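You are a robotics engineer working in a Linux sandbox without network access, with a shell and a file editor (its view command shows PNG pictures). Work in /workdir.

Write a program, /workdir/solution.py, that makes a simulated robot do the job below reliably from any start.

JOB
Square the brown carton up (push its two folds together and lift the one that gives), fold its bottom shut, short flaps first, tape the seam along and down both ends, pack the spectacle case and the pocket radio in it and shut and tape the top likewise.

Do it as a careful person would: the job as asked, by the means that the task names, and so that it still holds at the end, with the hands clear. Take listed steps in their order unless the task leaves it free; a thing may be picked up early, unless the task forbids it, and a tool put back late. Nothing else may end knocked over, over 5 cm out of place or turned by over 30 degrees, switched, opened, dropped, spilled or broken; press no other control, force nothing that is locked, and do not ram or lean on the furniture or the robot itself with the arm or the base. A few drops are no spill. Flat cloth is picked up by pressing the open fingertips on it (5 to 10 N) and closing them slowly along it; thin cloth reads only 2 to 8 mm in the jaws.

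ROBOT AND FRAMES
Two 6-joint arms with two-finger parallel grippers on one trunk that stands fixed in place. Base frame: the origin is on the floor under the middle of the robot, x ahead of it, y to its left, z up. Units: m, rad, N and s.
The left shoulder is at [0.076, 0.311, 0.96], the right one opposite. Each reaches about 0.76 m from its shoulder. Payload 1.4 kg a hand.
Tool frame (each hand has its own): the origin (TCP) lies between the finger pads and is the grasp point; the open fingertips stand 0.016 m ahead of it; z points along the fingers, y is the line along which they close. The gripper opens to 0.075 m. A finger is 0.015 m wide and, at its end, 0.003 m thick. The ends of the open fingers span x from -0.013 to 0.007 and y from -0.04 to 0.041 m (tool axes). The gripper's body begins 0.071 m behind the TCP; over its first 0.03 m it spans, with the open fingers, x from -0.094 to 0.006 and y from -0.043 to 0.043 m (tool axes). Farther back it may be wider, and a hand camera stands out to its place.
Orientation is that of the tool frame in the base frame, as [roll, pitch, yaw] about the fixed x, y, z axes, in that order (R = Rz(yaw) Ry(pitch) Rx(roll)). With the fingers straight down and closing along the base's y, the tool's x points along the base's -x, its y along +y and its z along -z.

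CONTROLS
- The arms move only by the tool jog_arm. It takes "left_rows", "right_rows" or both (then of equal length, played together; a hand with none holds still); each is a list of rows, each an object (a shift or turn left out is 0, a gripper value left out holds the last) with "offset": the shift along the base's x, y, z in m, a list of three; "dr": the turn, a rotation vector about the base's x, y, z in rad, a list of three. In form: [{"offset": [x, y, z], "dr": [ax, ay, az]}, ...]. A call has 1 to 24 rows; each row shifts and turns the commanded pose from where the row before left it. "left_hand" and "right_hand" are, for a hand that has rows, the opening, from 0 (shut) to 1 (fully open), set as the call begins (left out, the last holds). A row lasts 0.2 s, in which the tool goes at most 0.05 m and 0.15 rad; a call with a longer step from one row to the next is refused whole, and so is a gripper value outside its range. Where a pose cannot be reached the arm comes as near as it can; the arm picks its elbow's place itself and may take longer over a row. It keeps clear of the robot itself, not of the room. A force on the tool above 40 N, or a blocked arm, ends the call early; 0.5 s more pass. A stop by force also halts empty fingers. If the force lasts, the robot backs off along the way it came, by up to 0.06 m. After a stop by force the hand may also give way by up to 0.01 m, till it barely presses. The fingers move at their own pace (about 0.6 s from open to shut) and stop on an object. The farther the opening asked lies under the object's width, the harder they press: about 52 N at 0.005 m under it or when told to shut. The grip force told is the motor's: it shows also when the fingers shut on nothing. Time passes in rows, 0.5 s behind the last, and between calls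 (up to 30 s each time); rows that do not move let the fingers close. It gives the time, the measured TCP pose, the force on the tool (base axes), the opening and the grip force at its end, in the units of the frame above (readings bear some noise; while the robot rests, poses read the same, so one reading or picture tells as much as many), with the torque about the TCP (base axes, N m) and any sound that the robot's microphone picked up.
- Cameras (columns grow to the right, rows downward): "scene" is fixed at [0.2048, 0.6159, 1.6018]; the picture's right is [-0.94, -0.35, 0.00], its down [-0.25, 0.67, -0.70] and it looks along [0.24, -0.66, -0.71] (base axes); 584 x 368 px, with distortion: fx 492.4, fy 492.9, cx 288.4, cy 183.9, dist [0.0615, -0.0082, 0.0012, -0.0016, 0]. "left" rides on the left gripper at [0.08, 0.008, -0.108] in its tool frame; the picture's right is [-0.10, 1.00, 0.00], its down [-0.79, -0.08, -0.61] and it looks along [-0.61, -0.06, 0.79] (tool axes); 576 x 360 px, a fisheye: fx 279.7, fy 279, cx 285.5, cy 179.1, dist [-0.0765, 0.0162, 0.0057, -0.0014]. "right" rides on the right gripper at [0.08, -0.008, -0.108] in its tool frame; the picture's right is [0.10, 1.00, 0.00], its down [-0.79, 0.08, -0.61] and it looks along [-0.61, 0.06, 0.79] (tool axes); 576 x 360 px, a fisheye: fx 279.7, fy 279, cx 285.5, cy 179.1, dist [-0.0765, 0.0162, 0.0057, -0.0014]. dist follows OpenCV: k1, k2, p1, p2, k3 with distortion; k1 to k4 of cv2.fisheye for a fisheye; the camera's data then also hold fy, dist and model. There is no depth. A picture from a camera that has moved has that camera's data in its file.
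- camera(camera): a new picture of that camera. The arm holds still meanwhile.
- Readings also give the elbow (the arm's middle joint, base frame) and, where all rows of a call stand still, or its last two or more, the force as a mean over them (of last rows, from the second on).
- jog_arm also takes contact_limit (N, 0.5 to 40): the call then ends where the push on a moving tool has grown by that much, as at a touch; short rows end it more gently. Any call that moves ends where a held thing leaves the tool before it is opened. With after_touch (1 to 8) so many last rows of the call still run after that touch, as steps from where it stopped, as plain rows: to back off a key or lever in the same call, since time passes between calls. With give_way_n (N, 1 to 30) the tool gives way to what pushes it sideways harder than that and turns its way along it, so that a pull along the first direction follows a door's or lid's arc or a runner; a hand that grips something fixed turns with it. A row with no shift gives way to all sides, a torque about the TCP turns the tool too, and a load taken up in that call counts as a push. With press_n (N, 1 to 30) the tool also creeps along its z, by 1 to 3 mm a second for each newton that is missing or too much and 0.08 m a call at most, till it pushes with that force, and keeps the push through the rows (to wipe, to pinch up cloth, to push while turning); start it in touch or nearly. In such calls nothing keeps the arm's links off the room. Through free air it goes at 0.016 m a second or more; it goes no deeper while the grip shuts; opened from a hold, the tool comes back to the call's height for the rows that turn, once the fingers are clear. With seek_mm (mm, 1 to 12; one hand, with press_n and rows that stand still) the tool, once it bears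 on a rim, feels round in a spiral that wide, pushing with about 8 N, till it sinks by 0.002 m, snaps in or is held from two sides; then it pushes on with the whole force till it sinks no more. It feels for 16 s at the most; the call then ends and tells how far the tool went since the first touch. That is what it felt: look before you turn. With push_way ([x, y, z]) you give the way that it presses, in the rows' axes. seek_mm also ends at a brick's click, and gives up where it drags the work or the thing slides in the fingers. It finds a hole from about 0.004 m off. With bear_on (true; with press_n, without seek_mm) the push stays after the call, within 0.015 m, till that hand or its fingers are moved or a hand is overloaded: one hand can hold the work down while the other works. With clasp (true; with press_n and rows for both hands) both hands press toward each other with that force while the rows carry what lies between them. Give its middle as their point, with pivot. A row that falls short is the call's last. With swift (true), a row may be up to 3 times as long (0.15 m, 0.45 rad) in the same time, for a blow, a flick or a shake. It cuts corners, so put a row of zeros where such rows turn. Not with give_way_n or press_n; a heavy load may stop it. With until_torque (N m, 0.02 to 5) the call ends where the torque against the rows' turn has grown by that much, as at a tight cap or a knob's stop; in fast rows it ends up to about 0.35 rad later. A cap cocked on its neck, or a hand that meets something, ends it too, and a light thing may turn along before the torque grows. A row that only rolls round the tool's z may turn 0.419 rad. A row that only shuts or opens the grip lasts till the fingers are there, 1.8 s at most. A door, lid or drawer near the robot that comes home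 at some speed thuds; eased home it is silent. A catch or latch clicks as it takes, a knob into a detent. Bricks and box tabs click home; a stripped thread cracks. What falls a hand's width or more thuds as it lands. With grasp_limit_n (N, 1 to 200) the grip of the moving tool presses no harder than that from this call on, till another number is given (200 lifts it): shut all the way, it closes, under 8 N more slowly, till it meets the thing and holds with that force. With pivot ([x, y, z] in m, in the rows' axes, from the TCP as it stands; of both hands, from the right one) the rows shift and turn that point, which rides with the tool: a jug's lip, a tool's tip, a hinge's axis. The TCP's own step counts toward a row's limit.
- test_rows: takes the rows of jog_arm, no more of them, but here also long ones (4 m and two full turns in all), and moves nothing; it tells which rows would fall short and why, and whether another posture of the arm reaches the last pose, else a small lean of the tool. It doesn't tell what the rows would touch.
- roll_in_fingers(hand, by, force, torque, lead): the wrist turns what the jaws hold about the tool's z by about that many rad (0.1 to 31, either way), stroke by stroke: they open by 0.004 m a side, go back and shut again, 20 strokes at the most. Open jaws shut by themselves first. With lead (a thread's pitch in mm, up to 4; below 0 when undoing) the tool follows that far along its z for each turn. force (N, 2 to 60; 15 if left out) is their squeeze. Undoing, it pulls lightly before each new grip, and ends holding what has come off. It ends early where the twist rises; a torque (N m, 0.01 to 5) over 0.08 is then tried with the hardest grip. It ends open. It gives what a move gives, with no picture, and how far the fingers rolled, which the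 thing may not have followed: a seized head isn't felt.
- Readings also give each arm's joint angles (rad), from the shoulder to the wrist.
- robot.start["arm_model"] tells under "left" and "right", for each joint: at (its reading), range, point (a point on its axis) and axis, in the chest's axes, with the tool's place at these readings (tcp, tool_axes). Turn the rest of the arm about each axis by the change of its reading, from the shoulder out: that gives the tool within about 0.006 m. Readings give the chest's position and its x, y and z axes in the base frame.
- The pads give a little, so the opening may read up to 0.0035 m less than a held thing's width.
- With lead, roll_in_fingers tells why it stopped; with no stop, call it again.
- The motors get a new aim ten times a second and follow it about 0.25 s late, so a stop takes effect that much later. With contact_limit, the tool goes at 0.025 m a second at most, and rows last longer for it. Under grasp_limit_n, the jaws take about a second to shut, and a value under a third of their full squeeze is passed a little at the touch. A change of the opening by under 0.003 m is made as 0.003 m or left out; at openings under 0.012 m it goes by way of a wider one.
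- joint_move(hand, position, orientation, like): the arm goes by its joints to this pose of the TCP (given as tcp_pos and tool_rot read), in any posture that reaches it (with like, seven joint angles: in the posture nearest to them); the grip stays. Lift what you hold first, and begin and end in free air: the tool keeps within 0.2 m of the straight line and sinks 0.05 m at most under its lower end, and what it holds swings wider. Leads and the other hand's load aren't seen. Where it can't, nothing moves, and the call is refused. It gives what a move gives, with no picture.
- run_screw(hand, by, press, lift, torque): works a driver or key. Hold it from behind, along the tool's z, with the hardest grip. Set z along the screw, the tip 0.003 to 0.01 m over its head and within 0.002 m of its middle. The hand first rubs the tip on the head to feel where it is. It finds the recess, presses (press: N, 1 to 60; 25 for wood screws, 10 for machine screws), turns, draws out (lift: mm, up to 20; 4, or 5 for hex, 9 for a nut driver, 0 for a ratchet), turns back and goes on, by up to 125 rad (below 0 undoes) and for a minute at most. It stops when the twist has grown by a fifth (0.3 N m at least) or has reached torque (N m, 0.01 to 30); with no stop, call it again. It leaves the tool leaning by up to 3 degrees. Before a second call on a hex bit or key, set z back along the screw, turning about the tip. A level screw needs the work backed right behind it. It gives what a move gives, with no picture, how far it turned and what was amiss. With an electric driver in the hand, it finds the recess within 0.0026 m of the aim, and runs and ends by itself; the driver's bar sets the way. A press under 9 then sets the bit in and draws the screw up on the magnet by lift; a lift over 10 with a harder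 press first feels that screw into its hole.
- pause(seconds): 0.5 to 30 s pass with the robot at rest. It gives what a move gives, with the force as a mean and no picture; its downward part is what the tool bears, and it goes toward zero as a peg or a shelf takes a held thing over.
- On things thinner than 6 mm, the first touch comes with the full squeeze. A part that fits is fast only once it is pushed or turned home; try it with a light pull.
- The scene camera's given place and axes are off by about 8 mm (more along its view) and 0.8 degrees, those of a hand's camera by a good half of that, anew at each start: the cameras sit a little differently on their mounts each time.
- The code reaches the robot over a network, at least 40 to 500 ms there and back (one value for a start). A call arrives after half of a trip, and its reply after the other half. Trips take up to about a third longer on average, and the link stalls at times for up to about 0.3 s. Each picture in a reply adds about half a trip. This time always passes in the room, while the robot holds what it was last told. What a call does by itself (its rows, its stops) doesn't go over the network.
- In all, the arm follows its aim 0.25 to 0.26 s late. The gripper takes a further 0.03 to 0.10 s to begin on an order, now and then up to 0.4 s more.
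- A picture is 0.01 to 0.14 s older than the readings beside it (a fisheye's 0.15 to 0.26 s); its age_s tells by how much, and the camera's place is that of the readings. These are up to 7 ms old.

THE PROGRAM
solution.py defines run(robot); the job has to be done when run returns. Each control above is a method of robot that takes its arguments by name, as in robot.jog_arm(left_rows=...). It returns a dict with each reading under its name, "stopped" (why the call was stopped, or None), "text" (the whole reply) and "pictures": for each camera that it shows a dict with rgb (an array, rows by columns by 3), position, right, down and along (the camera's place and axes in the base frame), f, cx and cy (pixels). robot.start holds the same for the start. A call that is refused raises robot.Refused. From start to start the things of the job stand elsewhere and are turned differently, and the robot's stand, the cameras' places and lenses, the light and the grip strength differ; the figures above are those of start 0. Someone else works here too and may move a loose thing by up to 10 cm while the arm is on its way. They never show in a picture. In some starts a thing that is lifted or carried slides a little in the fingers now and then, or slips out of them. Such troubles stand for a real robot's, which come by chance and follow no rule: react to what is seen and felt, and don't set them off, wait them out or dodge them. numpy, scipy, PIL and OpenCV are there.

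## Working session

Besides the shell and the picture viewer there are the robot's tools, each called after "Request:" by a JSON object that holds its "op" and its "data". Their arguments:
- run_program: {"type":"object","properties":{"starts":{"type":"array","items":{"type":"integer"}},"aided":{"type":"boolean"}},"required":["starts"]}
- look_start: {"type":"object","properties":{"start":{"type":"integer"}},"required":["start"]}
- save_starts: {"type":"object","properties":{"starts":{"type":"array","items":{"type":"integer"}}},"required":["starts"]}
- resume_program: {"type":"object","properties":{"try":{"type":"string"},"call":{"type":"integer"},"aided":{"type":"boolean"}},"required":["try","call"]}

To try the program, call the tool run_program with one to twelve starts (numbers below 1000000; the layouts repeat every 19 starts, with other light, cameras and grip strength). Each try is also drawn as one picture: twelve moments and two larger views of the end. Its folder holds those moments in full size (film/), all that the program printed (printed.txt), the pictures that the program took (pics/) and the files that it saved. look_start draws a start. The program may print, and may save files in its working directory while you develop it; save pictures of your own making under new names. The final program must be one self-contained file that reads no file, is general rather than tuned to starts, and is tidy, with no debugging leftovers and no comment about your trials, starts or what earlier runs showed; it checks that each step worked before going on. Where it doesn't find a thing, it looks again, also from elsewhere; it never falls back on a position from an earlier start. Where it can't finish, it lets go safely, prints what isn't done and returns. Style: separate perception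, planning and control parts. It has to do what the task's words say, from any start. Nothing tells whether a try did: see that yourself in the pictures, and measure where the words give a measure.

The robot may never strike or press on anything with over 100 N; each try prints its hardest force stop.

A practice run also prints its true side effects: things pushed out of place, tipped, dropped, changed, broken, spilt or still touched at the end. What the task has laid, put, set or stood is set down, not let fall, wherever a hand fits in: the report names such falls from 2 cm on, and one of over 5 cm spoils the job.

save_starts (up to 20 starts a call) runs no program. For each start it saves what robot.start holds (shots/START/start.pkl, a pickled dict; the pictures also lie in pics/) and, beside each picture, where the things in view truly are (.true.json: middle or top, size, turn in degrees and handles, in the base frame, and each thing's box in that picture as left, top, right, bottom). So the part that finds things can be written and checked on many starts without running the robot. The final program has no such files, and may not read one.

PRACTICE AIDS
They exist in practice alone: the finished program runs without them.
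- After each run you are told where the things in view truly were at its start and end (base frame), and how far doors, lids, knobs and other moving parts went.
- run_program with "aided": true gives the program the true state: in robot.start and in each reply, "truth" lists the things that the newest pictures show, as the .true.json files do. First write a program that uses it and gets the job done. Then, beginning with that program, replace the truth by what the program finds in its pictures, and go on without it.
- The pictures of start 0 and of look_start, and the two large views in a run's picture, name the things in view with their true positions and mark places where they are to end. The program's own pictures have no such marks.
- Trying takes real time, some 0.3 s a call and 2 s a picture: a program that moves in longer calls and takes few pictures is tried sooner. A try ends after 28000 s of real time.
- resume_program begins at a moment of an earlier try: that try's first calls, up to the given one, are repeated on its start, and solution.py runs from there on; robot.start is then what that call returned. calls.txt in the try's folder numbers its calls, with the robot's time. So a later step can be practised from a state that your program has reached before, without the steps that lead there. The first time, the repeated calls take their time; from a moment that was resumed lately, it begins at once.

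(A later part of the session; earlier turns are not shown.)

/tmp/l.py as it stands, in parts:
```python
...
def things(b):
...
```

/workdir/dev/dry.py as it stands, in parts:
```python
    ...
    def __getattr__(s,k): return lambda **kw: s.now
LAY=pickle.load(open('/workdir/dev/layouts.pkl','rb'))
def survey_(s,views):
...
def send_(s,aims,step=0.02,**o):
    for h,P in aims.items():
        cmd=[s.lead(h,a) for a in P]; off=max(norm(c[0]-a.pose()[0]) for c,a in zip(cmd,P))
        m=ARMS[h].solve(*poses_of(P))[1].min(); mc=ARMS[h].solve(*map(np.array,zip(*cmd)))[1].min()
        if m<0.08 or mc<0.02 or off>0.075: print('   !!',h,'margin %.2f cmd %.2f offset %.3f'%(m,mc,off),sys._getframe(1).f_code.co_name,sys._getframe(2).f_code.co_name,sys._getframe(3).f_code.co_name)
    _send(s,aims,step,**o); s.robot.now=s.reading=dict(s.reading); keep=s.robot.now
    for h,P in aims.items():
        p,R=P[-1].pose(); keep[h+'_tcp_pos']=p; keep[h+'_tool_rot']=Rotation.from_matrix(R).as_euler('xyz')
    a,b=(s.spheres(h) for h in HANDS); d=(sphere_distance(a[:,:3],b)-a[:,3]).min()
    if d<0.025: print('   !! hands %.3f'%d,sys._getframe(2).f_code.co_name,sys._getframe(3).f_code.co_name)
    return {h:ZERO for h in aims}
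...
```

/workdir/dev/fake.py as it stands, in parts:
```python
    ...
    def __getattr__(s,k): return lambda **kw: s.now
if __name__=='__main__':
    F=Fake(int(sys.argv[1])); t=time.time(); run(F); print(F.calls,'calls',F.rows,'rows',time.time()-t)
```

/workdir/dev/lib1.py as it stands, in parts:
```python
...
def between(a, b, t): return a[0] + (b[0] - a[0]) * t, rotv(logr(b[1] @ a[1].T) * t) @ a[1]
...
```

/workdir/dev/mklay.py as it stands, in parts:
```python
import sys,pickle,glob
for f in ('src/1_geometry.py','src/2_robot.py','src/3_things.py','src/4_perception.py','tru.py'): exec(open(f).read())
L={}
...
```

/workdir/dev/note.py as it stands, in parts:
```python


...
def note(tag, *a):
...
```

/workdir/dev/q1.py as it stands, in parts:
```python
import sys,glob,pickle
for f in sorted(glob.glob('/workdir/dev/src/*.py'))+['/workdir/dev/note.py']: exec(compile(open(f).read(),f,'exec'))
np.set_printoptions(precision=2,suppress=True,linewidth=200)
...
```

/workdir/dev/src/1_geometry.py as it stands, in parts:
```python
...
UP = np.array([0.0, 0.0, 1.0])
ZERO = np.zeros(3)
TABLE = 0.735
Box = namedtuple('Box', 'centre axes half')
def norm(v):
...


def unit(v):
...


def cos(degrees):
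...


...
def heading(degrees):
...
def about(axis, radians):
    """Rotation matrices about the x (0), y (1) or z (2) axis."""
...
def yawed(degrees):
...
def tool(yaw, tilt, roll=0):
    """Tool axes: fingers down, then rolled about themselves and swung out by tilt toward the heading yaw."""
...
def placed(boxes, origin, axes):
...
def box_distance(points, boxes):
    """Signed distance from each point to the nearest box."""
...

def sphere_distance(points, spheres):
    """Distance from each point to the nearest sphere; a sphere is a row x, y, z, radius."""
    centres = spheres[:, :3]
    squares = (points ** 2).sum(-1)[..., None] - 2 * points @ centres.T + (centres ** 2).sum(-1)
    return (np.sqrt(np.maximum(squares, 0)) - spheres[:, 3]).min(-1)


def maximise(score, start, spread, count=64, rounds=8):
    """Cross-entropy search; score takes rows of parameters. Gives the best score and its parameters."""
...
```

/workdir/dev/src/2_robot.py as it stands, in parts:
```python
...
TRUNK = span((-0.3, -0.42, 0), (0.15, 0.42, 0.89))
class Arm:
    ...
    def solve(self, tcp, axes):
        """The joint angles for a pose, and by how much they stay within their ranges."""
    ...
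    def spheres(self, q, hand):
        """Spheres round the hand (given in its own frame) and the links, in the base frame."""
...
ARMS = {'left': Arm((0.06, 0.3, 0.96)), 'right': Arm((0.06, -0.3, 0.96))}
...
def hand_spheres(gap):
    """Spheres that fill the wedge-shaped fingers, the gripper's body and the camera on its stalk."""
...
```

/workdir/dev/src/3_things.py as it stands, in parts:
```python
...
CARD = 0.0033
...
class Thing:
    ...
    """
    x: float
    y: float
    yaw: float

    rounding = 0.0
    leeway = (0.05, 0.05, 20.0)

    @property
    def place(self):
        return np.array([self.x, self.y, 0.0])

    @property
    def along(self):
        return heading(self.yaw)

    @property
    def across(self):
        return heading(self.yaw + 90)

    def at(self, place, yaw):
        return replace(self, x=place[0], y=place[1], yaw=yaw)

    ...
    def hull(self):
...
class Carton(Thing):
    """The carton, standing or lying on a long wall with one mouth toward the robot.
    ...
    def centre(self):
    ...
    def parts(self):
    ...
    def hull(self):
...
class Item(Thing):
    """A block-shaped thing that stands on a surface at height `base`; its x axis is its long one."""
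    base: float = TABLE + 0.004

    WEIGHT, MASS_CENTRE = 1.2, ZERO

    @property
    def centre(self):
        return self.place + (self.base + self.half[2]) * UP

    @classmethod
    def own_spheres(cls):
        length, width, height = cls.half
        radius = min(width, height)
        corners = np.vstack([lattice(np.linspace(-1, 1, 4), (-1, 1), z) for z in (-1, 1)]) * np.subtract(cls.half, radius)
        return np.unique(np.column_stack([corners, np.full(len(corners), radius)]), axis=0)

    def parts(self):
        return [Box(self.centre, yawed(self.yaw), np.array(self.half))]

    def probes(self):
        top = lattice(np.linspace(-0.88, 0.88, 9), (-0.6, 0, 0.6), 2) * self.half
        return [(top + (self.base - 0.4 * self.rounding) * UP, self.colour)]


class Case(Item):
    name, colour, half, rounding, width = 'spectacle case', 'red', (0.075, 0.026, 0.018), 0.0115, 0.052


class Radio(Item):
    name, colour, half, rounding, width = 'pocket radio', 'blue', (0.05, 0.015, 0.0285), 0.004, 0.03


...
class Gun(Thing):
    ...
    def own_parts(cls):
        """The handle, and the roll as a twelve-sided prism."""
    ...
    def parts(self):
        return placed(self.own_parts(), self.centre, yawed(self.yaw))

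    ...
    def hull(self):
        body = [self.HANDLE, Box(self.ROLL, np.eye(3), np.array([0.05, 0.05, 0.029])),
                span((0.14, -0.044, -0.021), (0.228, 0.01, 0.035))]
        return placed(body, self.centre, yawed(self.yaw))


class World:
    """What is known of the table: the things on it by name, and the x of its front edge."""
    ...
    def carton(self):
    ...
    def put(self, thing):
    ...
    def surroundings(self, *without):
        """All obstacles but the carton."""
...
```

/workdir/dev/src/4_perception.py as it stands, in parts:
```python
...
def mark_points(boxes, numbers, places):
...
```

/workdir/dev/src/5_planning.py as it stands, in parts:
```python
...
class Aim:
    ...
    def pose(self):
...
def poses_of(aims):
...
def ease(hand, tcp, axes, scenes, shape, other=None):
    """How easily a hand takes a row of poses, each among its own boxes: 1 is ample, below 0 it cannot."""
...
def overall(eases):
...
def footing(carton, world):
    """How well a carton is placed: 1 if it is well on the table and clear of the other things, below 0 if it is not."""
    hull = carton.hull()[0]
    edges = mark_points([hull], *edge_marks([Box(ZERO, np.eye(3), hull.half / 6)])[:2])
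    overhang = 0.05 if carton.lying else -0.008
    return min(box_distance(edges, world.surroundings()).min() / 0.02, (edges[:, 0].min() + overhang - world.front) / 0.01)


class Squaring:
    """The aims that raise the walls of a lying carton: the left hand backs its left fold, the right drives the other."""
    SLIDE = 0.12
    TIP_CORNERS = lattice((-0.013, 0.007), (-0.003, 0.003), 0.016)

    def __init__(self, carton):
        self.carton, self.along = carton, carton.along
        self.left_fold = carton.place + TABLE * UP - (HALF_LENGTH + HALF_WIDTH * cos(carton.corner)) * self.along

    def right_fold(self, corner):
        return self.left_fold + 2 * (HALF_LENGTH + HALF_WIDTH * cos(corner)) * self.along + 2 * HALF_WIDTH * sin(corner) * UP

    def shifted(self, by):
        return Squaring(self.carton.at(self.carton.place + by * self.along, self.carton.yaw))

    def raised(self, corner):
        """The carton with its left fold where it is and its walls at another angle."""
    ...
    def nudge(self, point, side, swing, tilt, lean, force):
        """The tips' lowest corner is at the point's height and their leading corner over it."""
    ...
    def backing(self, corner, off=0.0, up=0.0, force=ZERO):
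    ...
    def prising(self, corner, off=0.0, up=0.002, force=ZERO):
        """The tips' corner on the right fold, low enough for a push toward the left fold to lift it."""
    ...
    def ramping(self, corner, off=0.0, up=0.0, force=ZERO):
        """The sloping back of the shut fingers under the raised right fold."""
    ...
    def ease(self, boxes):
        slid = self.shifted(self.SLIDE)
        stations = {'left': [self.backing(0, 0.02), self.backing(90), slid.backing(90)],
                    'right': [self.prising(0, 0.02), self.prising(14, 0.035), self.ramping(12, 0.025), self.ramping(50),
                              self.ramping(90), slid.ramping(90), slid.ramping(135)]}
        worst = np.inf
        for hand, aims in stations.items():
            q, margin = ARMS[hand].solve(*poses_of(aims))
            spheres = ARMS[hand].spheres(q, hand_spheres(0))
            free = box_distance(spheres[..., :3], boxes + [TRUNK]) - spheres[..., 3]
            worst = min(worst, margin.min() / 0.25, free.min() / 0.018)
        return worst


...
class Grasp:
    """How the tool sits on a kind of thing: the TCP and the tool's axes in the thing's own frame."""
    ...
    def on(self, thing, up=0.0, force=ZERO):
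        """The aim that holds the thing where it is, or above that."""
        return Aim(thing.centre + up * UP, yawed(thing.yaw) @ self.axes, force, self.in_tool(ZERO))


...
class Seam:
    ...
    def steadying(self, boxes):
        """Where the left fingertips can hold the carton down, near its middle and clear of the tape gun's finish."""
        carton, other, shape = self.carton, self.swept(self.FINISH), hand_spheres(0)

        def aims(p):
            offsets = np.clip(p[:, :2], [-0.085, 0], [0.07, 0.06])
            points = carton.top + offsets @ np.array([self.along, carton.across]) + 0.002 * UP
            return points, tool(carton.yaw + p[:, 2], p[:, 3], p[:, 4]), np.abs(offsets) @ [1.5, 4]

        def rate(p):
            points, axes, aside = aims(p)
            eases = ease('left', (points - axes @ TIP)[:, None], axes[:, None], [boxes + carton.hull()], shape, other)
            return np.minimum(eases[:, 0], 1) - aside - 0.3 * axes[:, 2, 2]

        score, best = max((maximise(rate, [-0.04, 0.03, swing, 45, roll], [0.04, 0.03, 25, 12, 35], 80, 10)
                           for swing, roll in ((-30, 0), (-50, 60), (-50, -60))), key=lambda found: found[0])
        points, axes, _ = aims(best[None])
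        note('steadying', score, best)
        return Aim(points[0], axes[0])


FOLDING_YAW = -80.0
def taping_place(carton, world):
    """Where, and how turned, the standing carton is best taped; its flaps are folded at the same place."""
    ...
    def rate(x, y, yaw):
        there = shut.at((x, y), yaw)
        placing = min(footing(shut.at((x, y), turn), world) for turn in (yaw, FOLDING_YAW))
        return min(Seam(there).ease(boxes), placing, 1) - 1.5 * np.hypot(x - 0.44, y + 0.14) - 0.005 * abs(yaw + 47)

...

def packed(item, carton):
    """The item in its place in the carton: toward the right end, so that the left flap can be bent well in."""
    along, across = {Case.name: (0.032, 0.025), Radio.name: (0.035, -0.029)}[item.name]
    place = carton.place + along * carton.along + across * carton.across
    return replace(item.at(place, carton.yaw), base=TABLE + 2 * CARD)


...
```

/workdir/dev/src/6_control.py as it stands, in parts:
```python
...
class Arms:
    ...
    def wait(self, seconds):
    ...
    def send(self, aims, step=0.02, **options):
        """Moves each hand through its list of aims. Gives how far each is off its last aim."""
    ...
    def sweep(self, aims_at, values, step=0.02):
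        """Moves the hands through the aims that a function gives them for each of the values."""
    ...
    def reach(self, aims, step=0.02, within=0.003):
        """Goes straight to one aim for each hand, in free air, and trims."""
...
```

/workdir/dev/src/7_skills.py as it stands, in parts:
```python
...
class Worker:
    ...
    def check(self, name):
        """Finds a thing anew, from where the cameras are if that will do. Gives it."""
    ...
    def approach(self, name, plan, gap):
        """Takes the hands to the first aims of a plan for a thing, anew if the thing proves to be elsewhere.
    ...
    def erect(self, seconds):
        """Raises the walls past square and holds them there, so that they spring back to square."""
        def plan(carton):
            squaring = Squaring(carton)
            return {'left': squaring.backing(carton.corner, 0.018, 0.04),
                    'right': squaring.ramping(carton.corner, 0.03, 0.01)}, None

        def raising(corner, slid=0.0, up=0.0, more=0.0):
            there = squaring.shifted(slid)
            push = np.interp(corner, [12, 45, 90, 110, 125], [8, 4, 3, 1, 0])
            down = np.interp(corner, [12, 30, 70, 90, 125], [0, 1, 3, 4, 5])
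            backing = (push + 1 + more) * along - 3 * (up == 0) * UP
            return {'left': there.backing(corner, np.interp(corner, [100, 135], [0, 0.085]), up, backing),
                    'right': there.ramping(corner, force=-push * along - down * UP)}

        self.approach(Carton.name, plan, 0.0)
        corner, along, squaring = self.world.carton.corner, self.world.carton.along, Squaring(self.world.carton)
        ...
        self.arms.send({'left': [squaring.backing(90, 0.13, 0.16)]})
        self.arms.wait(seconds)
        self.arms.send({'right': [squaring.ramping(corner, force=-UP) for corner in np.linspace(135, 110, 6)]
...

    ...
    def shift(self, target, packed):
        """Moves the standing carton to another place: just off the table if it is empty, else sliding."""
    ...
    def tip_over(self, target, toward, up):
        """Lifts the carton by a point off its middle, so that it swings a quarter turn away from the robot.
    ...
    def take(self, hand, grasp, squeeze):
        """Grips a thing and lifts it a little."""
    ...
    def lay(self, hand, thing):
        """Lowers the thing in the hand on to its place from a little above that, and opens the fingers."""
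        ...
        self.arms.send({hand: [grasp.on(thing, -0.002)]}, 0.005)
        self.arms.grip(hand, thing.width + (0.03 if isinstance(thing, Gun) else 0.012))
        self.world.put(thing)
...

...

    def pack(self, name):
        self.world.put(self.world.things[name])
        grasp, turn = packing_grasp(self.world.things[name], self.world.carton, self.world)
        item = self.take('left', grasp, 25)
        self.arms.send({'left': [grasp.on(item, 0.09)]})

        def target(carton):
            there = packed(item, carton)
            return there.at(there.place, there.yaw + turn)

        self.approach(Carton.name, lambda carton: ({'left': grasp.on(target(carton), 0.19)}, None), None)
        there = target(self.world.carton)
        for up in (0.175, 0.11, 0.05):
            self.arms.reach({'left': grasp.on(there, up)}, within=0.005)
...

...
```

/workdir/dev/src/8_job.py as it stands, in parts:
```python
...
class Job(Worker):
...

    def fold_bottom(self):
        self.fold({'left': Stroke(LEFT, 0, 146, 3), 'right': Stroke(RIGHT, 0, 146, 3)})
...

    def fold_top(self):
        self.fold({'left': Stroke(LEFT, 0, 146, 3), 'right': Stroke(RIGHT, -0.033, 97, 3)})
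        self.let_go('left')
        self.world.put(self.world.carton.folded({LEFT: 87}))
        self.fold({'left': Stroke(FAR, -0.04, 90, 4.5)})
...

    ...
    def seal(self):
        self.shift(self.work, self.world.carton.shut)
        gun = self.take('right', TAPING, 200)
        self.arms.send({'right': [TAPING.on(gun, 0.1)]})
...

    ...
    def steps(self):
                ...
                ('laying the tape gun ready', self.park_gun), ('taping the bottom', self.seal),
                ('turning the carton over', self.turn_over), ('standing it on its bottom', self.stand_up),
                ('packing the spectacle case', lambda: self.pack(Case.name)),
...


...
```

```bash
cd /workdir/dev/src; python - <<'EOF'
s=open('1_geometry.py').read()
s=s.replace('''def sphere_distance(''','''def plan_distance(a, b):
    """How far two boxes lie apart as seen from above; below 0 by how much they overlap."""
    ways = np.vstack([a.axes.T, b.axes.T]) * [1, 1, 0]
    ways = unit(ways[norm(ways) > 0.5])
    return (np.abs(ways @ (a.centre - b.centre)) - np.abs(ways @ a.axes) @ a.half - np.abs(ways @ b.axes) @ b.half).max()


def sphere_distance(''')
open('1_geometry.py','w').write(s)
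s=open('5_planning.py').read()
a=s.index("    edges = mark_points([hull]"); b=s.index("class Squaring")
s=s[:a]+'''    inside = hull.centre[0] - np.abs(hull.axes[0]) @ hull.half - world.front + (0.05 if carton.lying else 0)
    return min(inside, *(plan_distance(hull, box) for box in world.surroundings())) / 0.018


'''+s[b:]
s=s.replace("    SLIDE = 0.12\n","")
s=s.replace('''    def shifted(self, by):
        return Squaring(self.carton.at(self.carton.place + by * self.along, self.carton.yaw))

''','')
a=s.index("        slid = self.shifted(self.SLIDE)"); b=s.index("        worst = np.inf")
s=s[:a]+'''        stations = {'left': [self.backing(0, 0.02), self.backing(90)],
                    'right': [self.prising(0, 0.02), self.prising(14, 0.035), self.ramping(12, 0.025), self.ramping(50),
                              self.ramping(90), self.ramping(135)]}
'''+s[b:]
a=s.index("def packed(")
s=s[:a]+'''def packing_way(item, carton, turn):
    """The item over the flaps, within them, and in its place: toward the right end, clear of the left flap's sweep."""
    along, across = {Case.name: (0.031, 0.025), Radio.name: (0.035, -0.029)}[item.name]
    stations = ((item.half[0] - 0.095, 0.187), (along, 0.125), (along, 2 * CARD))
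    return [replace(item.at(carton.place + u * carton.along + across * carton.across, carton.yaw + turn), base=TABLE + up)
            for u, up in stations]


def packing_grasp(item, carton, world):
    """The easiest grasp of the left hand for taking the item and standing it in the carton, and the half turns between."""
    boxes, shape = world.surroundings(item.name), hand_spheres(item.width + 0.012)
    scenes = 2 * [boxes] + 3 * [boxes + carton.parts()]

    def grasps(p, turn):
        points = np.clip(p[:, :1], -0.035, 0.035) * heading(turn) + (item.half[2] - 0.013) * UP
        return points, tool(turn, np.clip(p[:, 1], 0, 42))

    def rate(p, turn):
        points, axes = grasps(p, turn)
        stations = [item, replace(item, base=item.base + 0.08), *packing_way(item, carton, turn)]
        tcp = np.stack([there.centre + points @ yawed(there.yaw).T for there in stations], 1)
        eases = ease('left', tcp, np.stack([yawed(there.yaw) @ axes for there in stations], 1), scenes, shape)
        if len(p) == 1: note('   ', eases[0])
        return overall(eases) - 3 * np.abs(p[:, 0])

    score, p, turn = max(((*maximise(lambda p: rate(p, turn), [0.02, 25], [0.015, 10], 48, 5), turn) for turn in (0, 180)),
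                         key=lambda found: found[0])
    points, axes = grasps(p[None], turn)
    note('packing grasp', score, p, turn, rate(p[None], turn))
    return Grasp(type(item), points[0], axes[0]), turn


'''
open('5_planning.py','w').write(s)
s=open('7_skills.py').read()
a=s.index("        def raising(corner, slid"); b=s.index("        self.arms.wait(seconds)")
s=s[:a]+'''        def raising(corner):
            push = np.interp(corner, [12, 45, 90, 110, 125], [8, 4, 3, 1, 0])
            down = np.interp(corner, [12, 30, 70, 90, 125], [0, 1, 3, 4, 5])
            return {'left': squaring.backing(corner, force=(push + 1) * along - 3 * UP),
                    'right': squaring.ramping(corner, force=-push * along - down * UP)}

        self.approach(Carton.name, plan, 0.0)
        corner, along, squaring = self.world.carton.corner, self.world.carton.along, Squaring(self.world.carton)
        self.arms.reach({'left': squaring.backing(corner, 0.012, 0.012), 'right': squaring.ramping(corner, 0.02)})
        self.arms.send({'left': [squaring.backing(corner, 0.012, 0, -3 * UP)]}, 0.012)
        self.arms.sweep(raising, [corner], 0.01)
        self.arms.sweep(raising, np.linspace(corner, 106, 2 + int((106 - corner) / 4)))
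        self.arms.send({'left': [squaring.backing(90, off, up) for off, up in ((0.012, 0.002), (0.07, 0.08), (0.14, 0.15))]})
        self.arms.send({'right': [raising(corner)['right'] for corner in np.linspace(108, 140, 11)]})
'''+s[b:]
a=s.index("    def pack(self"); b=s.index("    # ---",a)
s=s[:a]+'''    def pack(self, name):
        grasp, turn = packing_grasp(self.world.things[name], self.world.carton, self.world)
        item = self.take('left', grasp, 25)
        self.arms.send({'left': [grasp.on(item, 0.08)]})
        self.approach(Carton.name, lambda carton: ({'left': grasp.on(packing_way(item, carton, turn)[0])}, None), None)
        over, within, there = packing_way(item, self.world.carton, turn)
        for aim in (grasp.on(over), grasp.on(within), grasp.on(there, 0.055)):
            self.arms.reach({'left': aim}, within=0.005)
        self.lay('left', there)
        self.arms.send({'left': [grasp.on(within), grasp.on(over)]})
        del self.world.things[name]

'''+s[b:]
open('7_skills.py','w').write(s)
EOF
cd ..; cat > q2.py <<'EOF'
import sys,glob,pickle
for f in sorted(glob.glob('/workdir/dev/src/*.py'))+['/workdir/dev/note.py']: exec(compile(open(f).read(),f,'exec'))
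LAY=pickle.load(open('/workdir/dev/layouts.pkl','rb'))
def world(N):
    w=World()
    for k,v in LAY[N].items():
        if k=='front': w.front=v
        else: w.put({'carton':lambda *a:Carton(*a,corner=2.0),'tape gun':Gun,'spectacle case':Case,'pocket radio':Radio,'tray':Tray,'leaflet':Leaflet}[k](*v))
    return w
if __name__=='__main__':
  for N in (0,1,3,7):
    w=world(N); print('==',N); c=taping_place(Carton(0,0,0,lying=False,shut=True),w)
    for yaw in (-80,-65,-50):
        for n in (Case.name,Radio.name): packing_grasp(w.things[n],c.at(c.place,yaw),w)
EOF
python q2.py
```

```text
== 0
taping place 0.949 (0.461 -0.137 -50.8)
    (0.683 1.2 0.328 -0.302 -0.594)
packing grasp -0.582 (-0.0048 44.8) 180 (-0.582)
    (1.2 0.791 1.12 0.103 -0.216)
packing grasp -0.2 (0.0145 43) 180 (-0.2)
    (0.682 1.2 1.04 -0.373 -0.594)
packing grasp -0.569 (-0.00458 43.6) 180 (-0.569)
    (1.2 0.791 1.2 0.113 -0.216)
packing grasp -0.198 (0.0146 44.9) 180 (-0.198)
    (0.72 1.2 1.2 -0.0967 -0.594)
packing grasp -0.564 (-0.00614 39.6) 180 (-0.564)
    (1.2 0.798 1.2 -0.23 -0.231)
packing grasp -0.217 (0.0134 40.4) 180 (-0.217)
== 1
taping place 0.797 (0.505 -0.206 -59.9)
    (0.718 1.2 -1.1 -1.62 -1.37)
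packing grasp -1.77 (-0.0358 43.7) 0 (-1.77)
    (1.16 0.771 0.104 -0.956 -0.572)
packing grasp -1.05 (-0.0358 43.7) 0 (-1.05)
    (0.718 1.2 -0.281 -1.02 -0.688)
packing grasp -1.13 (-0.0358 43.7) 0 (-1.13)
    (1.16 0.771 0.612 -0.784 -0.348)
packing grasp -0.864 (-0.0358 43.7) 0 (-0.864)
    (0.718 1.2 0.178 -0.652 -0.569)
packing grasp -0.742 (-0.0358 43.7) 0 (-0.742)
    (1.16 0.771 0.624 -0.884 -0.414)
packing grasp -0.966 (-0.0358 43.7) 0 (-0.966)
== 3
taping place 0.54 (0.48 -0.24 -60.4)
    (0.762 1.2 -1.15 -1.73 -1.58)
packing grasp -1.89 (-0.0358 43.7) 0 (-1.89)
    (1.2 1.2 -0.0409 -1.16 -0.736)
packing grasp -1.26 (-0.0358 43.7) 0 (-1.26)
    (0.762 1.2 -0.406 -1.19 -1)
packing grasp -1.31 (-0.0358 43.7) 0 (-1.31)
    (1.2 1.2 0.402 -1.06 -0.475)
packing grasp -1.14 (-0.0358 43.7) 0 (-1.14)
    (0.762 1.2 -0.23 -0.88 -0.594)
packing grasp -0.982 (-0.0358 43.7) 0 (-0.982)
    (1.2 1.2 0.303 -1.21 -0.642)
packing grasp -1.31 (-0.0358 43.7) 0 (-1.31)
== 7
taping place 0.952 (0.452 -0.141 -52.9)
    (0.417 1.2 0.466 -0.371 -0.594)
packing grasp -0.585 (-0.00467 43.9) 0 (-0.585)
    (1.2 1.2 1.2 0.204 -0.216)
packing grasp -0.188 (0.0145 47.6) 0 (-0.188)
    (0.417 1.2 1.16 -0.373 -0.594)
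packing grasp -0.571 (-0.00458 43.6) 0 (-0.571)
    (1.2 1.2 1.2 0.206 -0.216)
packing grasp -0.188 (0.0145 47.6) 0 (-0.188)
    (0.53 1.2 0.808 0.00281 -0.594)
packing grasp -0.583 (0.00954 38.7) 0 (-0.583)
    (1.2 1.2 1.2 0.0564 -0.216)
packing grasp -0.191 (0.0145 43) 0 (-0.191)
```

```bash
cd /workdir; ls runs/015*/pics | head -30; grep -n "hand_spheres" -A8 dev/lib1.py | head -24; ls runs/050_start0/pics | head -8
```

```text
000_left.json
000_left.png
000_right.json
000_right.png
000_scene.json
000_scene.png
004_left.json
004_left.png
008_left.json
008_left.png
011_left.json
011_left.png
016_left.json
016_left.png
161:def hand_spheres(gap):
162-    S = []
163-    for z, xs, y, r in ((0.0, (-0.022, 0.003), 0.002, 0.003), (-0.02, (-0.043, -0.02, 0.002), 0.005, 0.005), (-0.04, (-0.065, -0.035, 0.0), 0.009, 0.008), (-0.058, (-0.083, -0.045, -0.007), 0.015, 0.014)):
164-        S += [(x, s * (gap / 2 + y), z, r) for x in xs for s in (-1, 1)]
165-    S += [(x, y, -0.085, 0.016) for x in (-0.08, -0.045, -0.008) for y in (-0.033, 0, 0.033)]
166-    S += [(-0.044, 0, z, 0.034) for z in (-0.12, -0.15, -0.18)]
167-    S += [(0.09, 0, -0.118, 0.018), (0.03, 0, -0.12, 0.008), (0.06, 0, -0.12, 0.008)]
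168-    return np.array(S)
169-def ikv(arm, p, R):
--
186:    S = hand_spheres(gap); q, m, links = ikv(ARM[h], p, R)
187-    return m, np.concatenate([p[..., None, :] + np.einsum('...ij,kj->...ki', R, S[:, :3]), links], -2), np.r_[S[:, 3], LINK_R]
188-def box_dist(P, box):
189-    c, G, hs = box; d = np.abs((P - c) @ G) - hs
190-    return np.linalg.norm(np.maximum(d, 0), axis=-1) + np.minimum(d.max(-1), 0)
191-def clearance(P, rr, boxes):
192-    d = (P[..., 2] - TABLE - rr).min(-1)
193-    for bx in boxes: d = np.minimum(d, (box_dist(P, bx) - rr).min(-1))
194-    return d
--
212:        depth = np.r_[0.016 - hand_spheres(gap)[:, 2], np.ones(5)]
213-        cl[keep] = np.minimum(cl[keep], (d / np.minimum(want, 0.25 * depth)).min(-1))
214-    sc = np.minimum(m[keep] / 0.4, cl[keep]); k = keep[np.argmax(sc)]
215-    print('choose', h, 'margin %.2f clear %.2f' % (m[k], cl[k]), 'z', cand[k][:, 2].round(2), 'x', cand[k][:, 0].round(2))
000_left.json
000_left.png
000_right.json
000_right.png
000_scene.json
000_scene.png
005_left.json
005_left.png
```

```bash
cd /workdir; python - <<'EOF'
import cv2,numpy as np,glob
ims=[]
for f in sorted(glob.glob('runs/015*/pics/0[01]*_left.png'))[1:5]:
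    I=cv2.imread(f); ims.append(I)
S=cv2.imread('runs/050_start0/pics/000_scene.png')[0:90,350:494]; S=cv2.resize(S,(576,360),interpolation=cv2.INTER_CUBIC)
ims=ims[:3]+[S]
M=np.vstack([np.hstack(ims[:2]),np.hstack(ims[2:4])]); M=(255*(M/255.)**0.6).astype(np.uint8)
cv2.imwrite('pics/a.png',M)
EOF
```

```text
(no output)
```

View /workdir/pics/a.png

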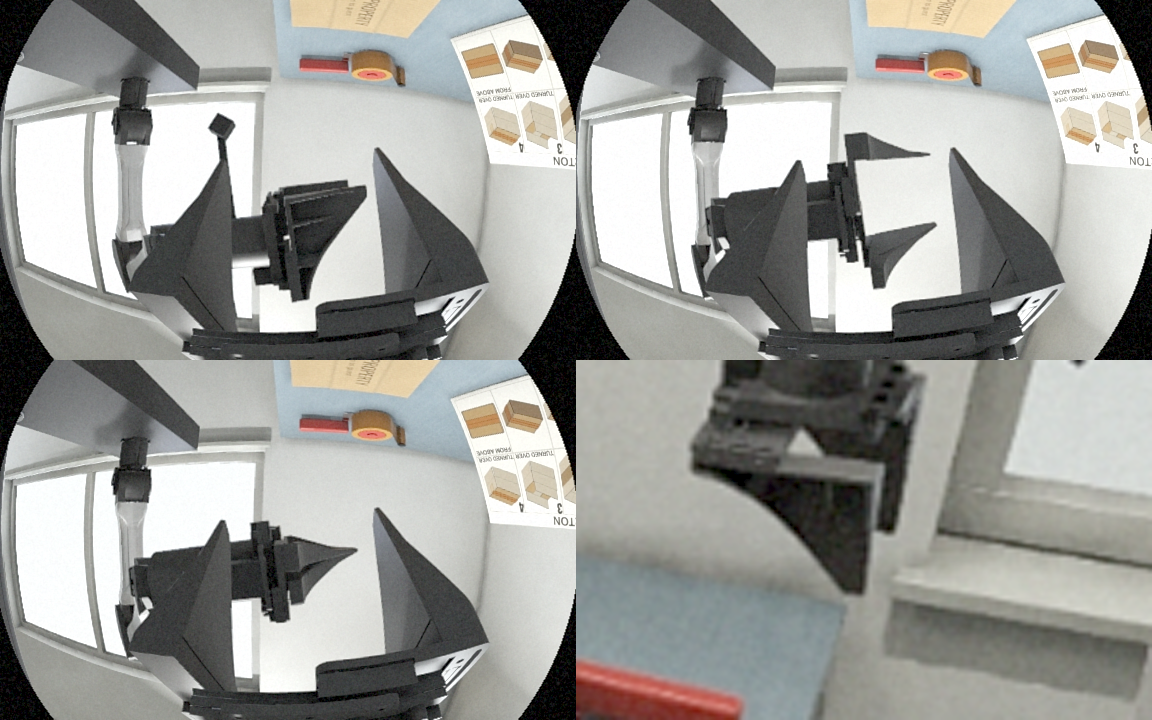

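```bash
cd /workdir/dev/src; python - <<'EOF'
s=open('3_things.py').read()
s=s.replace('''    def at(self, place, yaw):''','''    @property
    def axes(self):
        return yawed(self.yaw)

    def at(self, place, yaw):''',1)
s=s.replace('''    base: float = TABLE + 0.004

''','''    base: float = TABLE + 0.004
    lean: float = 0.0

''')
s=s.replace('''        return self.place + (self.base + self.half[2]) * UP
''','''        return self.place + (self.base + self.half[2]) * UP

    @property
    def axes(self):
        return yawed(self.yaw) @ about(0, np.radians(self.lean))
''')
s=s.replace("[Box(self.centre, yawed(self.yaw), np.array(self.half))]","[Box(self.centre, self.axes, np.array(self.half))]")
s=s.replace("placed(self.own_parts(), self.centre, yawed(self.yaw))","placed(self.own_parts(), self.centre, self.axes)").replace("placed(body, self.centre, yawed(self.yaw))","placed(body, self.centre, self.axes)")
open('3_things.py','w').write(s)
s=open('5_planning.py').read()
s=s.replace("yawed(thing.yaw) @ self.axes, force","thing.axes @ self.axes, force")
s=s.replace('''    inside = hull.centre[0] - np.abs(hull.axes[0]) @ hull.half - world.front + (0.05 if carton.lying else 0)
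''','''    inside = carton.x - world.front - (0.06 if carton.lying or carton.shut else np.abs(hull.axes[0]) @ hull.half)
''')
a=s.index("def packing_way(")
s=s[:a]+'''class Packing:
    """How the left hand stands an item in the carton: toward its right end, clear of the left flap's sweep.

    The item is gripped near that end, so that the hand's camera fits in too, and leans so that the fingers do.
    """
    BERTHS = {Case: (0.028, 0.023, 10, 0.038), Radio: (0.042, -0.032, -10, 0.025)}

    def __init__(self, kind, turn=0):
        self.kind, self.turn = kind, turn
        self.along, self.across, self.lean, ahead = self.BERTHS[kind]
        self.grasp = Grasp(kind, ahead * heading(turn) + (kind.half[2] - 0.013) * UP, tool(turn, 38))

    def way(self, carton):
        """The item over the flaps, within them, and in its place."""
        stations = ((self.kind.half[0] - 0.093, 0.6, 0.187), (self.along, 0.8, 0.135), (self.along, 1, 2 * CARD + 0.002))
        return [self.kind(*(carton.place + along * carton.along + share * self.across * carton.across)[:2],
                          carton.yaw + self.turn, TABLE + up, share * self.lean * cos(self.turn))
                for along, share, up in stations]

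    def ease(self, stations, boxes):
        aims = [self.grasp.on(item) for item in stations]
        return ease('left', *poses_of(aims), [boxes] * len(aims), hand_spheres(self.kind.width + 0.01)).min()


def packing_for(item, world):
    """The way round in which the item is more easily taken."""
    stations, boxes = [item, replace(item, base=item.base + 0.08)], world.surroundings(item.name)
    note('packing for', [Packing(type(item), turn).ease(stations, boxes) for turn in (0, 180)])
    return max((Packing(type(item), turn) for turn in (0, 180)), key=lambda packing: packing.ease(stations, boxes))


def packing_place(carton, world):
    """Where the open carton is within easy reach of the left hand."""
    boxes = world.surroundings()

    def rate(x, y, yaw):
        there = carton.at((x, y), yaw)
        reach = min(Packing(kind).ease(Packing(kind).way(there), boxes) for kind in Packing.BERTHS)
        return min(reach, footing(there, world), 1) - 1.5 * np.hypot(x - 0.44, y + 0.12) - 0.005 * abs(yaw + 55)

    score, best = maximise(lambda p: np.array([rate(*row) for row in p]), [0.42, -0.14, -55], [0.04, 0.05, 10], 48, 6)
    note('packing place', score, best)
    return carton.at(best, best[2])


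'''
s=s.replace("        placing = min(footing(shut.at((x, y), turn), world) for turn in (yaw, FOLDING_YAW))\n","        placing = min(footing(there, world), footing(shut.at((x, y), FOLDING_YAW), world), (x - world.front - 0.07) / 0.02)\n")
open('5_planning.py','w').write(s)
s=open('7_skills.py').read()
a=s.index("    def pack(self"); b=s.index("    # ---",a)
s=s[:a]+'''    def pack(self, name):
        packing = packing_for(self.world.things[name], self.world)
        grasp = packing.grasp
        item = self.take('left', grasp, 25)
        self.arms.send({'left': [grasp.on(item, 0.08)]})
        self.approach(Carton.name, lambda carton: ({'left': grasp.on(packing.way(carton)[0])}, None), None)
        over, within, there = packing.way(self.world.carton)
        for aim in (grasp.on(over), grasp.on(within), grasp.on(there, 0.055)):
            self.arms.reach({'left': aim}, within=0.004)
        self.lay('left', there)
        self.arms.send({'left': [grasp.on(within), grasp.on(over)]})
        del self.world.things[name]

'''+s[b:]
s=s.replace("(0.03 if isinstance(thing, Gun) else 0.012)","(0.03 if isinstance(thing, Gun) else 0.01)")
open('7_skills.py','w').write(s)
s=open('8_job.py').read()
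s=s.replace('''    def fold_bottom(self):''','''    def stand_open(self):
        self.tip_over(packing_place(replace(self.world.carton, lying=False), self.world), 0.033, 0.0)
        self.check(Carton.name)

    def fold_bottom(self):''')
s=s.replace("('standing it on its bottom', self.stand_up)","('standing it on its bottom', self.stand_open)")
s=s.replace('''    def fold_top(self):
''','''    def fold_top(self):
        self.work = taping_place(self.world.carton, self.world)
        self.shift(self.work, True)
''')
s=s.replace("        self.shift(self.work, self.world.carton.shut)\n","        if not self.world.carton.shut:\n            self.shift(self.work, False)\n")
open('8_job.py','w').write(s)
EOF
cd ..; sed -i "s/^QUIET|=.*/QUIET|={'clasp','fold','roll','gap','pressing','STEP'}/" dry.py; sed -i "s/if m<0.08 or mc<0.02 or off>0.075:/if m<0.08 or mc<0.02 or (off>0.078 and sys._getframe(2).f_code.co_name!='prise'):/" dry.py
python dry.py 0 1 3 > /tmp/d1.txt & python dry.py 5 7 9 > /tmp/d2.txt; wait; cat /tmp/d1.txt /tmp/d2.txt | sed 's/attitude left/L/; s/attitude right/R/' | tr '\n' ';' | sed 's/=====/\n=====/g'
```

```text
===== 0;squaring place 0.932 (0.464 -0.155 -98.5) -5.26;L 1.32;R 1.32;squaring place 0.992 (0.458 -0.157 -99.5) 1;   !! left margin -0.23 cmd 0.01 offset 0.045 erect square_up run;taping place 0.979 (0.454 -0.143 -46.9);L 1.32;R 1.32;work.place, FOLDING_YAW), 0.033, 0.0);    ~~~~~~~~~~~~~^^^^^^^^^^^^^^^^^^^^^^^^^^^^^^^^^^^^^^^^^^^^^^^^^^^^^^^;  File "/workdir/dev/src/7_skills.py", line 228, in tip_over;    self.clasp(way, np.linspace(0, 1, 11)[1:], 3.0, 0.35);    ~~~~~~~~~~^^^^^^^^^^^^^^^^^^^^^^^^^^^^^^^^^^^^^^^^^^^;  File "/workdir/dev/src/7_skills.py", line 187, in clasp;    axes = self.approach(Carton.name, plan, 0.0);  File "/workdir/dev/src/7_skills.py",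 line 68, in approach;    self.go(aims, gap);    ~~~~~~~^^^^^^^^^^^;  File "/workdir/dev/src/7_skills.py", line 24, in go;    self.arms.travel(hand, aims[hand], boxes or self.world.obstacles(), gap);    ~~~~~~~~~~~~~~~~^^^^^^^^^^^^^^^^^^^^^^^^^^^^^^^^^^^^^^^^^^^^^^^^^^^^^^^^;  File "/workdir/dev/src/6_control.py", line 115, in travel;    raise Trouble(f'the {hand} hand finds no way to {aim.point.round(2)}');Trouble: the left hand finds no way to [0.46 0.07 0.81];;30 calls 341 rows 21 pictures 3 s;
===== 1;squaring place -0.199 (0.439 -0.26 -102) -0.968;L 1.24;R 1.32;squaring place -0.121 (0.43 -0.259 -103) -0.122;   !! left margin 0.00 cmd 0.01 offset 0.001 travel go approach;   !! left margin 0.02 cmd 0.02 offset 0.000 sweep track reach;   !! left margin 0.03 cmd 0.03 offset 0.017 sweep prise square_up;   !! left margin -0.08 cmd 0.01 offset 0.041 sweep prise square_up;   !! left margin -0.08 cmd 0.01 offset 0.096 sweep prise square_up;   !! left margin -0.08 cmd 0.01 offset 0.096 sweep prise square_up;   !! left margin -0.08 cmd 0.01 offset 0.083 sweep prise square_up;   !! left margin -0.08 cmd 0.01 offset 0.040 sweep prise square_up;   !! left margin 0.00 cmd 0.01 offset 0.001 prise square_up run;   !! left margin 0.00 cmd 0.01 offset 0.001 travel go approach;File "/workdir/dev/dry.py", line 51, in <module>;    try: run(F);         ~~~^^^;  File "/workdir/dev/src/8_job.py", line 83, in run;    step();    ~~~~^^;  File "/workdir/dev/src/8_job.py", line 16, in square_up;    self.erect(4);    ~~~~~~~~~~^^^;  File "/workdir/dev/src/7_skills.py", line 149, in erect;    self.approach(Carton.name, plan, 0.0);    ~~~~~~~~~~~~~^^^^^^^^^^^^^^^^^^^^^^^^;  File "/workdir/dev/src/7_skills.py", line 68, in approach;    self.go(aims, gap);    ~~~~~~~^^^^^^^^^^^;  File "/workdir/dev/src/7_skills.py",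 line 24, in go;    self.arms.travel(hand, aims[hand], boxes or self.world.obstacles(), gap);    ~~~~~~~~~~~~~~~~^^^^^^^^^^^^^^^^^^^^^^^^^^^^^^^^^^^^^^^^^^^^^^^^^^^^^^^^;  File "/workdir/dev/src/6_control.py", line 115, in travel;    raise Trouble(f'the {hand} hand finds no way to {aim.point.round(2)}');Trouble: the right hand finds no way to [ 0.4  -0.47  0.78];;22 calls 227 rows 15 pictures 1 s;
===== 3;squaring place -0.614 (0.474 -0.289 -95.6) -1.98;L 0.906;R 1.32;squaring place -0.519 (0.463 -0.293 -97.8) -0.529;L 1.23;R 1.32;squaring place -0.545 (0.449 -0.297 -99.7) -0.504;L 1.25;R 1.32;squaring place -0.531 (0.468 -0.294 -97.3) -0.529;L 1.21;R 1.32;ile "/workdir/dev/dry.py", line 51, in <module>;    try: run(F);         ~~~^^^;  File "/workdir/dev/src/8_job.py", line 83, in run;    step();    ~~~~^^;  File "/workdir/dev/src/8_job.py", line 14, in square_up;    self.prise(20);    ~~~~~~~~~~^^^^;  File "/workdir/dev/src/7_skills.py", line 123, in prise;    self.approach(Carton.name, plan, 0.0);    ~~~~~~~~~~~~~^^^^^^^^^^^^^^^^^^^^^^^^;  File "/workdir/dev/src/7_skills.py", line 68, in approach;    self.go(aims, gap);    ~~~~~~~^^^^^^^^^^^;  File "/workdir/dev/src/7_skills.py", line 24, in go;    self.arms.travel(hand, aims[hand], boxes or self.world.obstacles(), gap);    ~~~~~~~~~~~~~~~~^^^^^^^^^^^^^^^^^^^^^^^^^^^^^^^^^^^^^^^^^^^^^^^^^^^^^^^^;  File "/workdir/dev/src/6_control.py", line 115, in travel;    raise Trouble(f'the {hand} hand finds no way to {aim.point.round(2)}');Trouble: the left hand finds no way to [ 0.48 -0.09  0.78];;33 calls 270 rows 27 pictures 3 s;
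===== 5;squaring place 0.93 (0.495 -0.0986 -88.6) 0.184;L 1.32;R 1.32;squaring place 0.999 (0.496 -0.0995 -88.7) 1;taping place 0.896 (0.506 -0.133 -46.3);L 1.32;R 1.32;L 0.577;R 0.619;L 0.287;R 1.28;, line 83, in run;    step();    ~~~~^^;  File "/workdir/dev/src/8_job.py", line 33, in fold_bottom;    self.fold({'left': Stroke(FAR, -0.018, 90, 4.5), 'right': Stroke(NEAR, 0.018, 90, 4.5)});    ~~~~~~~~~^^^^^^^^^^^^^^^^^^^^^^^^^^^^^^^^^^^^^^^^^^^^^^^^^^^^^^^^^^^^^^^^^^^^^^^^^^^^^^^;  File "/workdir/dev/src/7_skills.py", line 259, in fold;    axes = self.approach(Carton.name, plan, 0.0);  File "/workdir/dev/src/7_skills.py", line 68, in approach;    self.go(aims, gap);    ~~~~~~~^^^^^^^^^^^;  File "/workdir/dev/src/7_skills.py", line 24, in go;    self.arms.travel(hand, aims[hand], boxes or self.world.obstacles(), gap);    ~~~~~~~~~~~~~~~~^^^^^^^^^^^^^^^^^^^^^^^^^^^^^^^^^^^^^^^^^^^^^^^^^^^^^^^^;  File "/workdir/dev/src/6_control.py", line 115, in travel;    raise Trouble(f'the {hand} hand finds no way to {aim.point.round(2)}');Trouble: the left hand finds no way to [ 0.61 -0.1   0.96];;68 calls 582 rows 30 pictures 6 s;
===== 7;   !! right margin 0.06 cmd 0.06 offset 0.000 travel go survey;squaring place 0.0257 (0.445 -0.244 -101) -0.634;L 1.32;R 1.32;squaring place 0.0825 (0.443 -0.243 -102) 0.0788;   !! left margin 0.03 cmd 0.03 offset 0.000 travel go approach;   !! left margin 0.04 cmd 0.04 offset 0.000 sweep track reach;   !! left margin 0.05 cmd 0.05 offset 0.016 sweep prise square_up;   !! left margin 0.01 cmd 0.01 offset 0.027 sweep prise square_up;   !! left margin 0.01 cmd 0.01 offset 0.102 sweep prise square_up;   !! left margin 0.01 cmd 0.01 offset 0.102 sweep prise square_up;   !! left margin 0.01 cmd 0.01 offset 0.087 sweep prise square_up;   !! left margin 0.01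 cmd 0.01 offset 0.013 sweep prise square_up;   !! left margin 0.03 cmd 0.03 offset 0.000 prise square_up run;   !! left margin 0.03 cmd 0.03 offset 0.000 travel go approach;   !! right margin 0.00 cmd 0.01 offset 0.000 travel go approach;   !! left margin 0.03 cmd 0.03 offset 0.000 sweep track reach;   !! right margin 0.03 cmd 0.03 offset 0.000 sweep track reach;   !! left margin 0.03 cmd 0.04 offset 0.017 erect square_up run;   !! left margin 0.01 cmd 0.01 offset 0.042 sweep erect square_up;   !! left margin 0.01 cmd 0.01 offset 0.042 sweep erect square_up;   !! left margin -0.12 cmd 0.01 offset 0.027 erect square_up run;taping place 0.983 (0.45 -0.137 -47.1);L 1.32;R 1.32;   !! left margin 0.01 cmd 0.01 offset 0.000 travel go approach;L 0.594;R 0.607;L 0.543;R 1.25;, line 83, in run;    step();    ~~~~^^;  File "/workdir/dev/src/8_job.py", line 33, in fold_bottom;    self.fold({'left': Stroke(FAR, -0.018, 90, 4.5), 'right': Stroke(NEAR, 0.018, 90, 4.5)});    ~~~~~~~~~^^^^^^^^^^^^^^^^^^^^^^^^^^^^^^^^^^^^^^^^^^^^^^^^^^^^^^^^^^^^^^^^^^^^^^^^^^^^^^^;  File "/workdir/dev/src/7_skills.py", line 259, in fold;    axes = self.approach(Carton.name, plan, 0.0);  File "/workdir/dev/src/7_skills.py", line 68, in approach;    self.go(aims, gap);    ~~~~~~~^^^^^^^^^^^;  File "/workdir/dev/src/7_skills.py", line 24, in go;    self.arms.travel(hand, aims[hand], boxes or self.world.obstacles(), gap);    ~~~~~~~~~~~~~~~~^^^^^^^^^^^^^^^^^^^^^^^^^^^^^^^^^^^^^^^^^^^^^^^^^^^^^^^^;  File "/workdir/dev/src/6_control.py", line 115, in travel;    raise Trouble(f'the {hand} hand finds no way to {aim.point.round(2)}');Trouble: the left hand finds no way to [ 0.55 -0.1   0.96];;70 calls 657 rows 30 pictures 7 s;
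===== 9;squaring place 0.955 (0.427 -0.172 -103) -0.265;L 1.32;R 1.32;squaring place 0.998 (0.426 -0.17 -103) 1;   !! left margin -0.25 cmd 0.01 offset 0.048 erect square_up run;taping place 0.998 (0.44 -0.141 -46.9);L 1.32;R 1.32;work.place, FOLDING_YAW), 0.033, 0.0);    ~~~~~~~~~~~~~^^^^^^^^^^^^^^^^^^^^^^^^^^^^^^^^^^^^^^^^^^^^^^^^^^^^^^^;  File "/workdir/dev/src/7_skills.py", line 228, in tip_over;    self.clasp(way, np.linspace(0, 1, 11)[1:], 3.0, 0.35);    ~~~~~~~~~~^^^^^^^^^^^^^^^^^^^^^^^^^^^^^^^^^^^^^^^^^^^;  File "/workdir/dev/src/7_skills.py", line 187, in clasp;    axes = self.approach(Carton.name, plan, 0.0);  File "/workdir/dev/src/7_skills.py", line 68, in approach;    self.go(aims, gap);    ~~~~~~~^^^^^^^^^^^;  File "/workdir/dev/src/7_skills.py", line 24, in go;    self.arms.travel(hand, aims[hand], boxes or self.world.obstacles(), gap);    ~~~~~~~~~~~~~~~~^^^^^^^^^^^^^^^^^^^^^^^^^^^^^^^^^^^^^^^^^^^^^^^^^^^^^^^^;  File "/workdir/dev/src/6_control.py", line 115, in travel;    raise Trouble(f'the {hand} hand finds no way to {aim.point.round(2)}');Trouble: the left hand finds no way to [0.45 0.05 0.81];;30 calls 338 rows 21 pictures 4 s;
```

```bash
cd /workdir/dev; cat > q3.py <<'EOF'
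exec(open('q2.py').read().split("if __name__")[0])
np.set_printoptions(precision=2,suppress=True,linewidth=200)
def comp(S,boxes):
    st={'left': [S.backing(0, 0.02), S.backing(90)],'right': [S.prising(0, 0.02), S.prising(14, 0.035), S.ramping(12, 0.025), S.ramping(50),S.ramping(90), S.ramping(135)]}
    for h,a in st.items():
        q,m=ARMS[h].solve(*poses_of(a)); sp=ARMS[h].spheres(q,hand_spheres(0)); fr=box_distance(sp[...,:3],boxes+[TRUNK])-sp[...,3]
        print(h,m,(1000*fr.min(-1)).round(0),fr.argmin(-1))
for N,p in ((1,(.43,-.259,-103)),(3,(.468,-.294,-97)),(3,(.42,-.33,-90)),(7,(.443,-.243,-102))):
    w=world(N); c=w.carton.at(p,p[2]); print(N,footing(c,w)); comp(Squaring(c),w.surroundings())
for A in ((.45,0),(.45,-.08),(.45,-.13),(.42,-.15),(.38,-.15)):
  print(A)
  S=Squaring(Carton(A[0],A[1]-.185,-90,corner=0))
  for lean in (33,40,50):
    print('  ',lean,np.array([ARMS['left'].solve(*S.nudge(S.left_fold,1,sw,5,lean,ZERO).pose())[1] for sw in (30,10,-10,-25,-40,-55)]))
EOF
python q3.py
```

```text
1 0.7777777777777662
left [ 0.03 -0.02] [-1. -0.] [24 24]
right [ 0.95  0.92 -0.03  0.36  0.78  0.89] [130. 144. 132. 174. 208. 169.] [22 22 34 30 30 17]
3 -0.3765286979274514
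left [-0.11 -0.11] [-0. -4.] [2 3]
right [ 0.77  0.65 -0.13  0.2   0.56  0.88] [ 53.  66.  24. 143. 203. 148.] [28 34 34 34  0 17]
3 2.121767320201391
left [0.5  0.53] [5. 0.] [21 30]
right [ 0.55  0.43 -0.4  -0.08  0.31  0.69] [ 22.  50.  25. 131. 210. 166.] [34 34 34  2 30 17]
7 2.7709687131274015
left [0.04 0.01] [2. 9.] [27 27]
right [0.96 0.94 0.03 0.4  0.8  0.85] [ 51.  70.  29. 148. 221. 186.] [28 28 34 34 30 16]
(0.45, 0)
   33 [0.32 0.84 1.09 1.11 0.84 0.57]
   40 [0.26 0.84 0.98 1.1  0.84 0.58]
   50 [0.14 0.66 0.82 1.01 0.82 0.59]
(0.45, -0.08)
   33 [-0.08  0.5   0.78  0.97  0.71  0.44]
   40 [-0.08  0.58  0.94  0.96  0.71  0.46]
   50 [-0.08  0.68  0.92  0.93  0.71  0.48]
(0.45, -0.13)
   33 [-0.27  0.23  0.5   0.77  0.64  0.37]
   40 [-0.26  0.34  0.68  0.89  0.65  0.39]
   50 [-0.27  0.46  0.89  0.87  0.65  0.42]
(0.42, -0.15)
   33 [-0.13  0.35  0.61  0.84  0.58  0.31]
   40 [-0.11  0.47  0.8   0.84  0.59  0.33]
   50 [-0.1   0.62  0.99  0.82  0.6   0.37]
(0.38, -0.15)
   33 [0.18 0.66 0.91 0.79 0.52 0.25]
   40 [0.22 0.79 1.04 0.79 0.54 0.27]
   50 [0.25 0.82 1.01 0.77 0.55 0.31]
```

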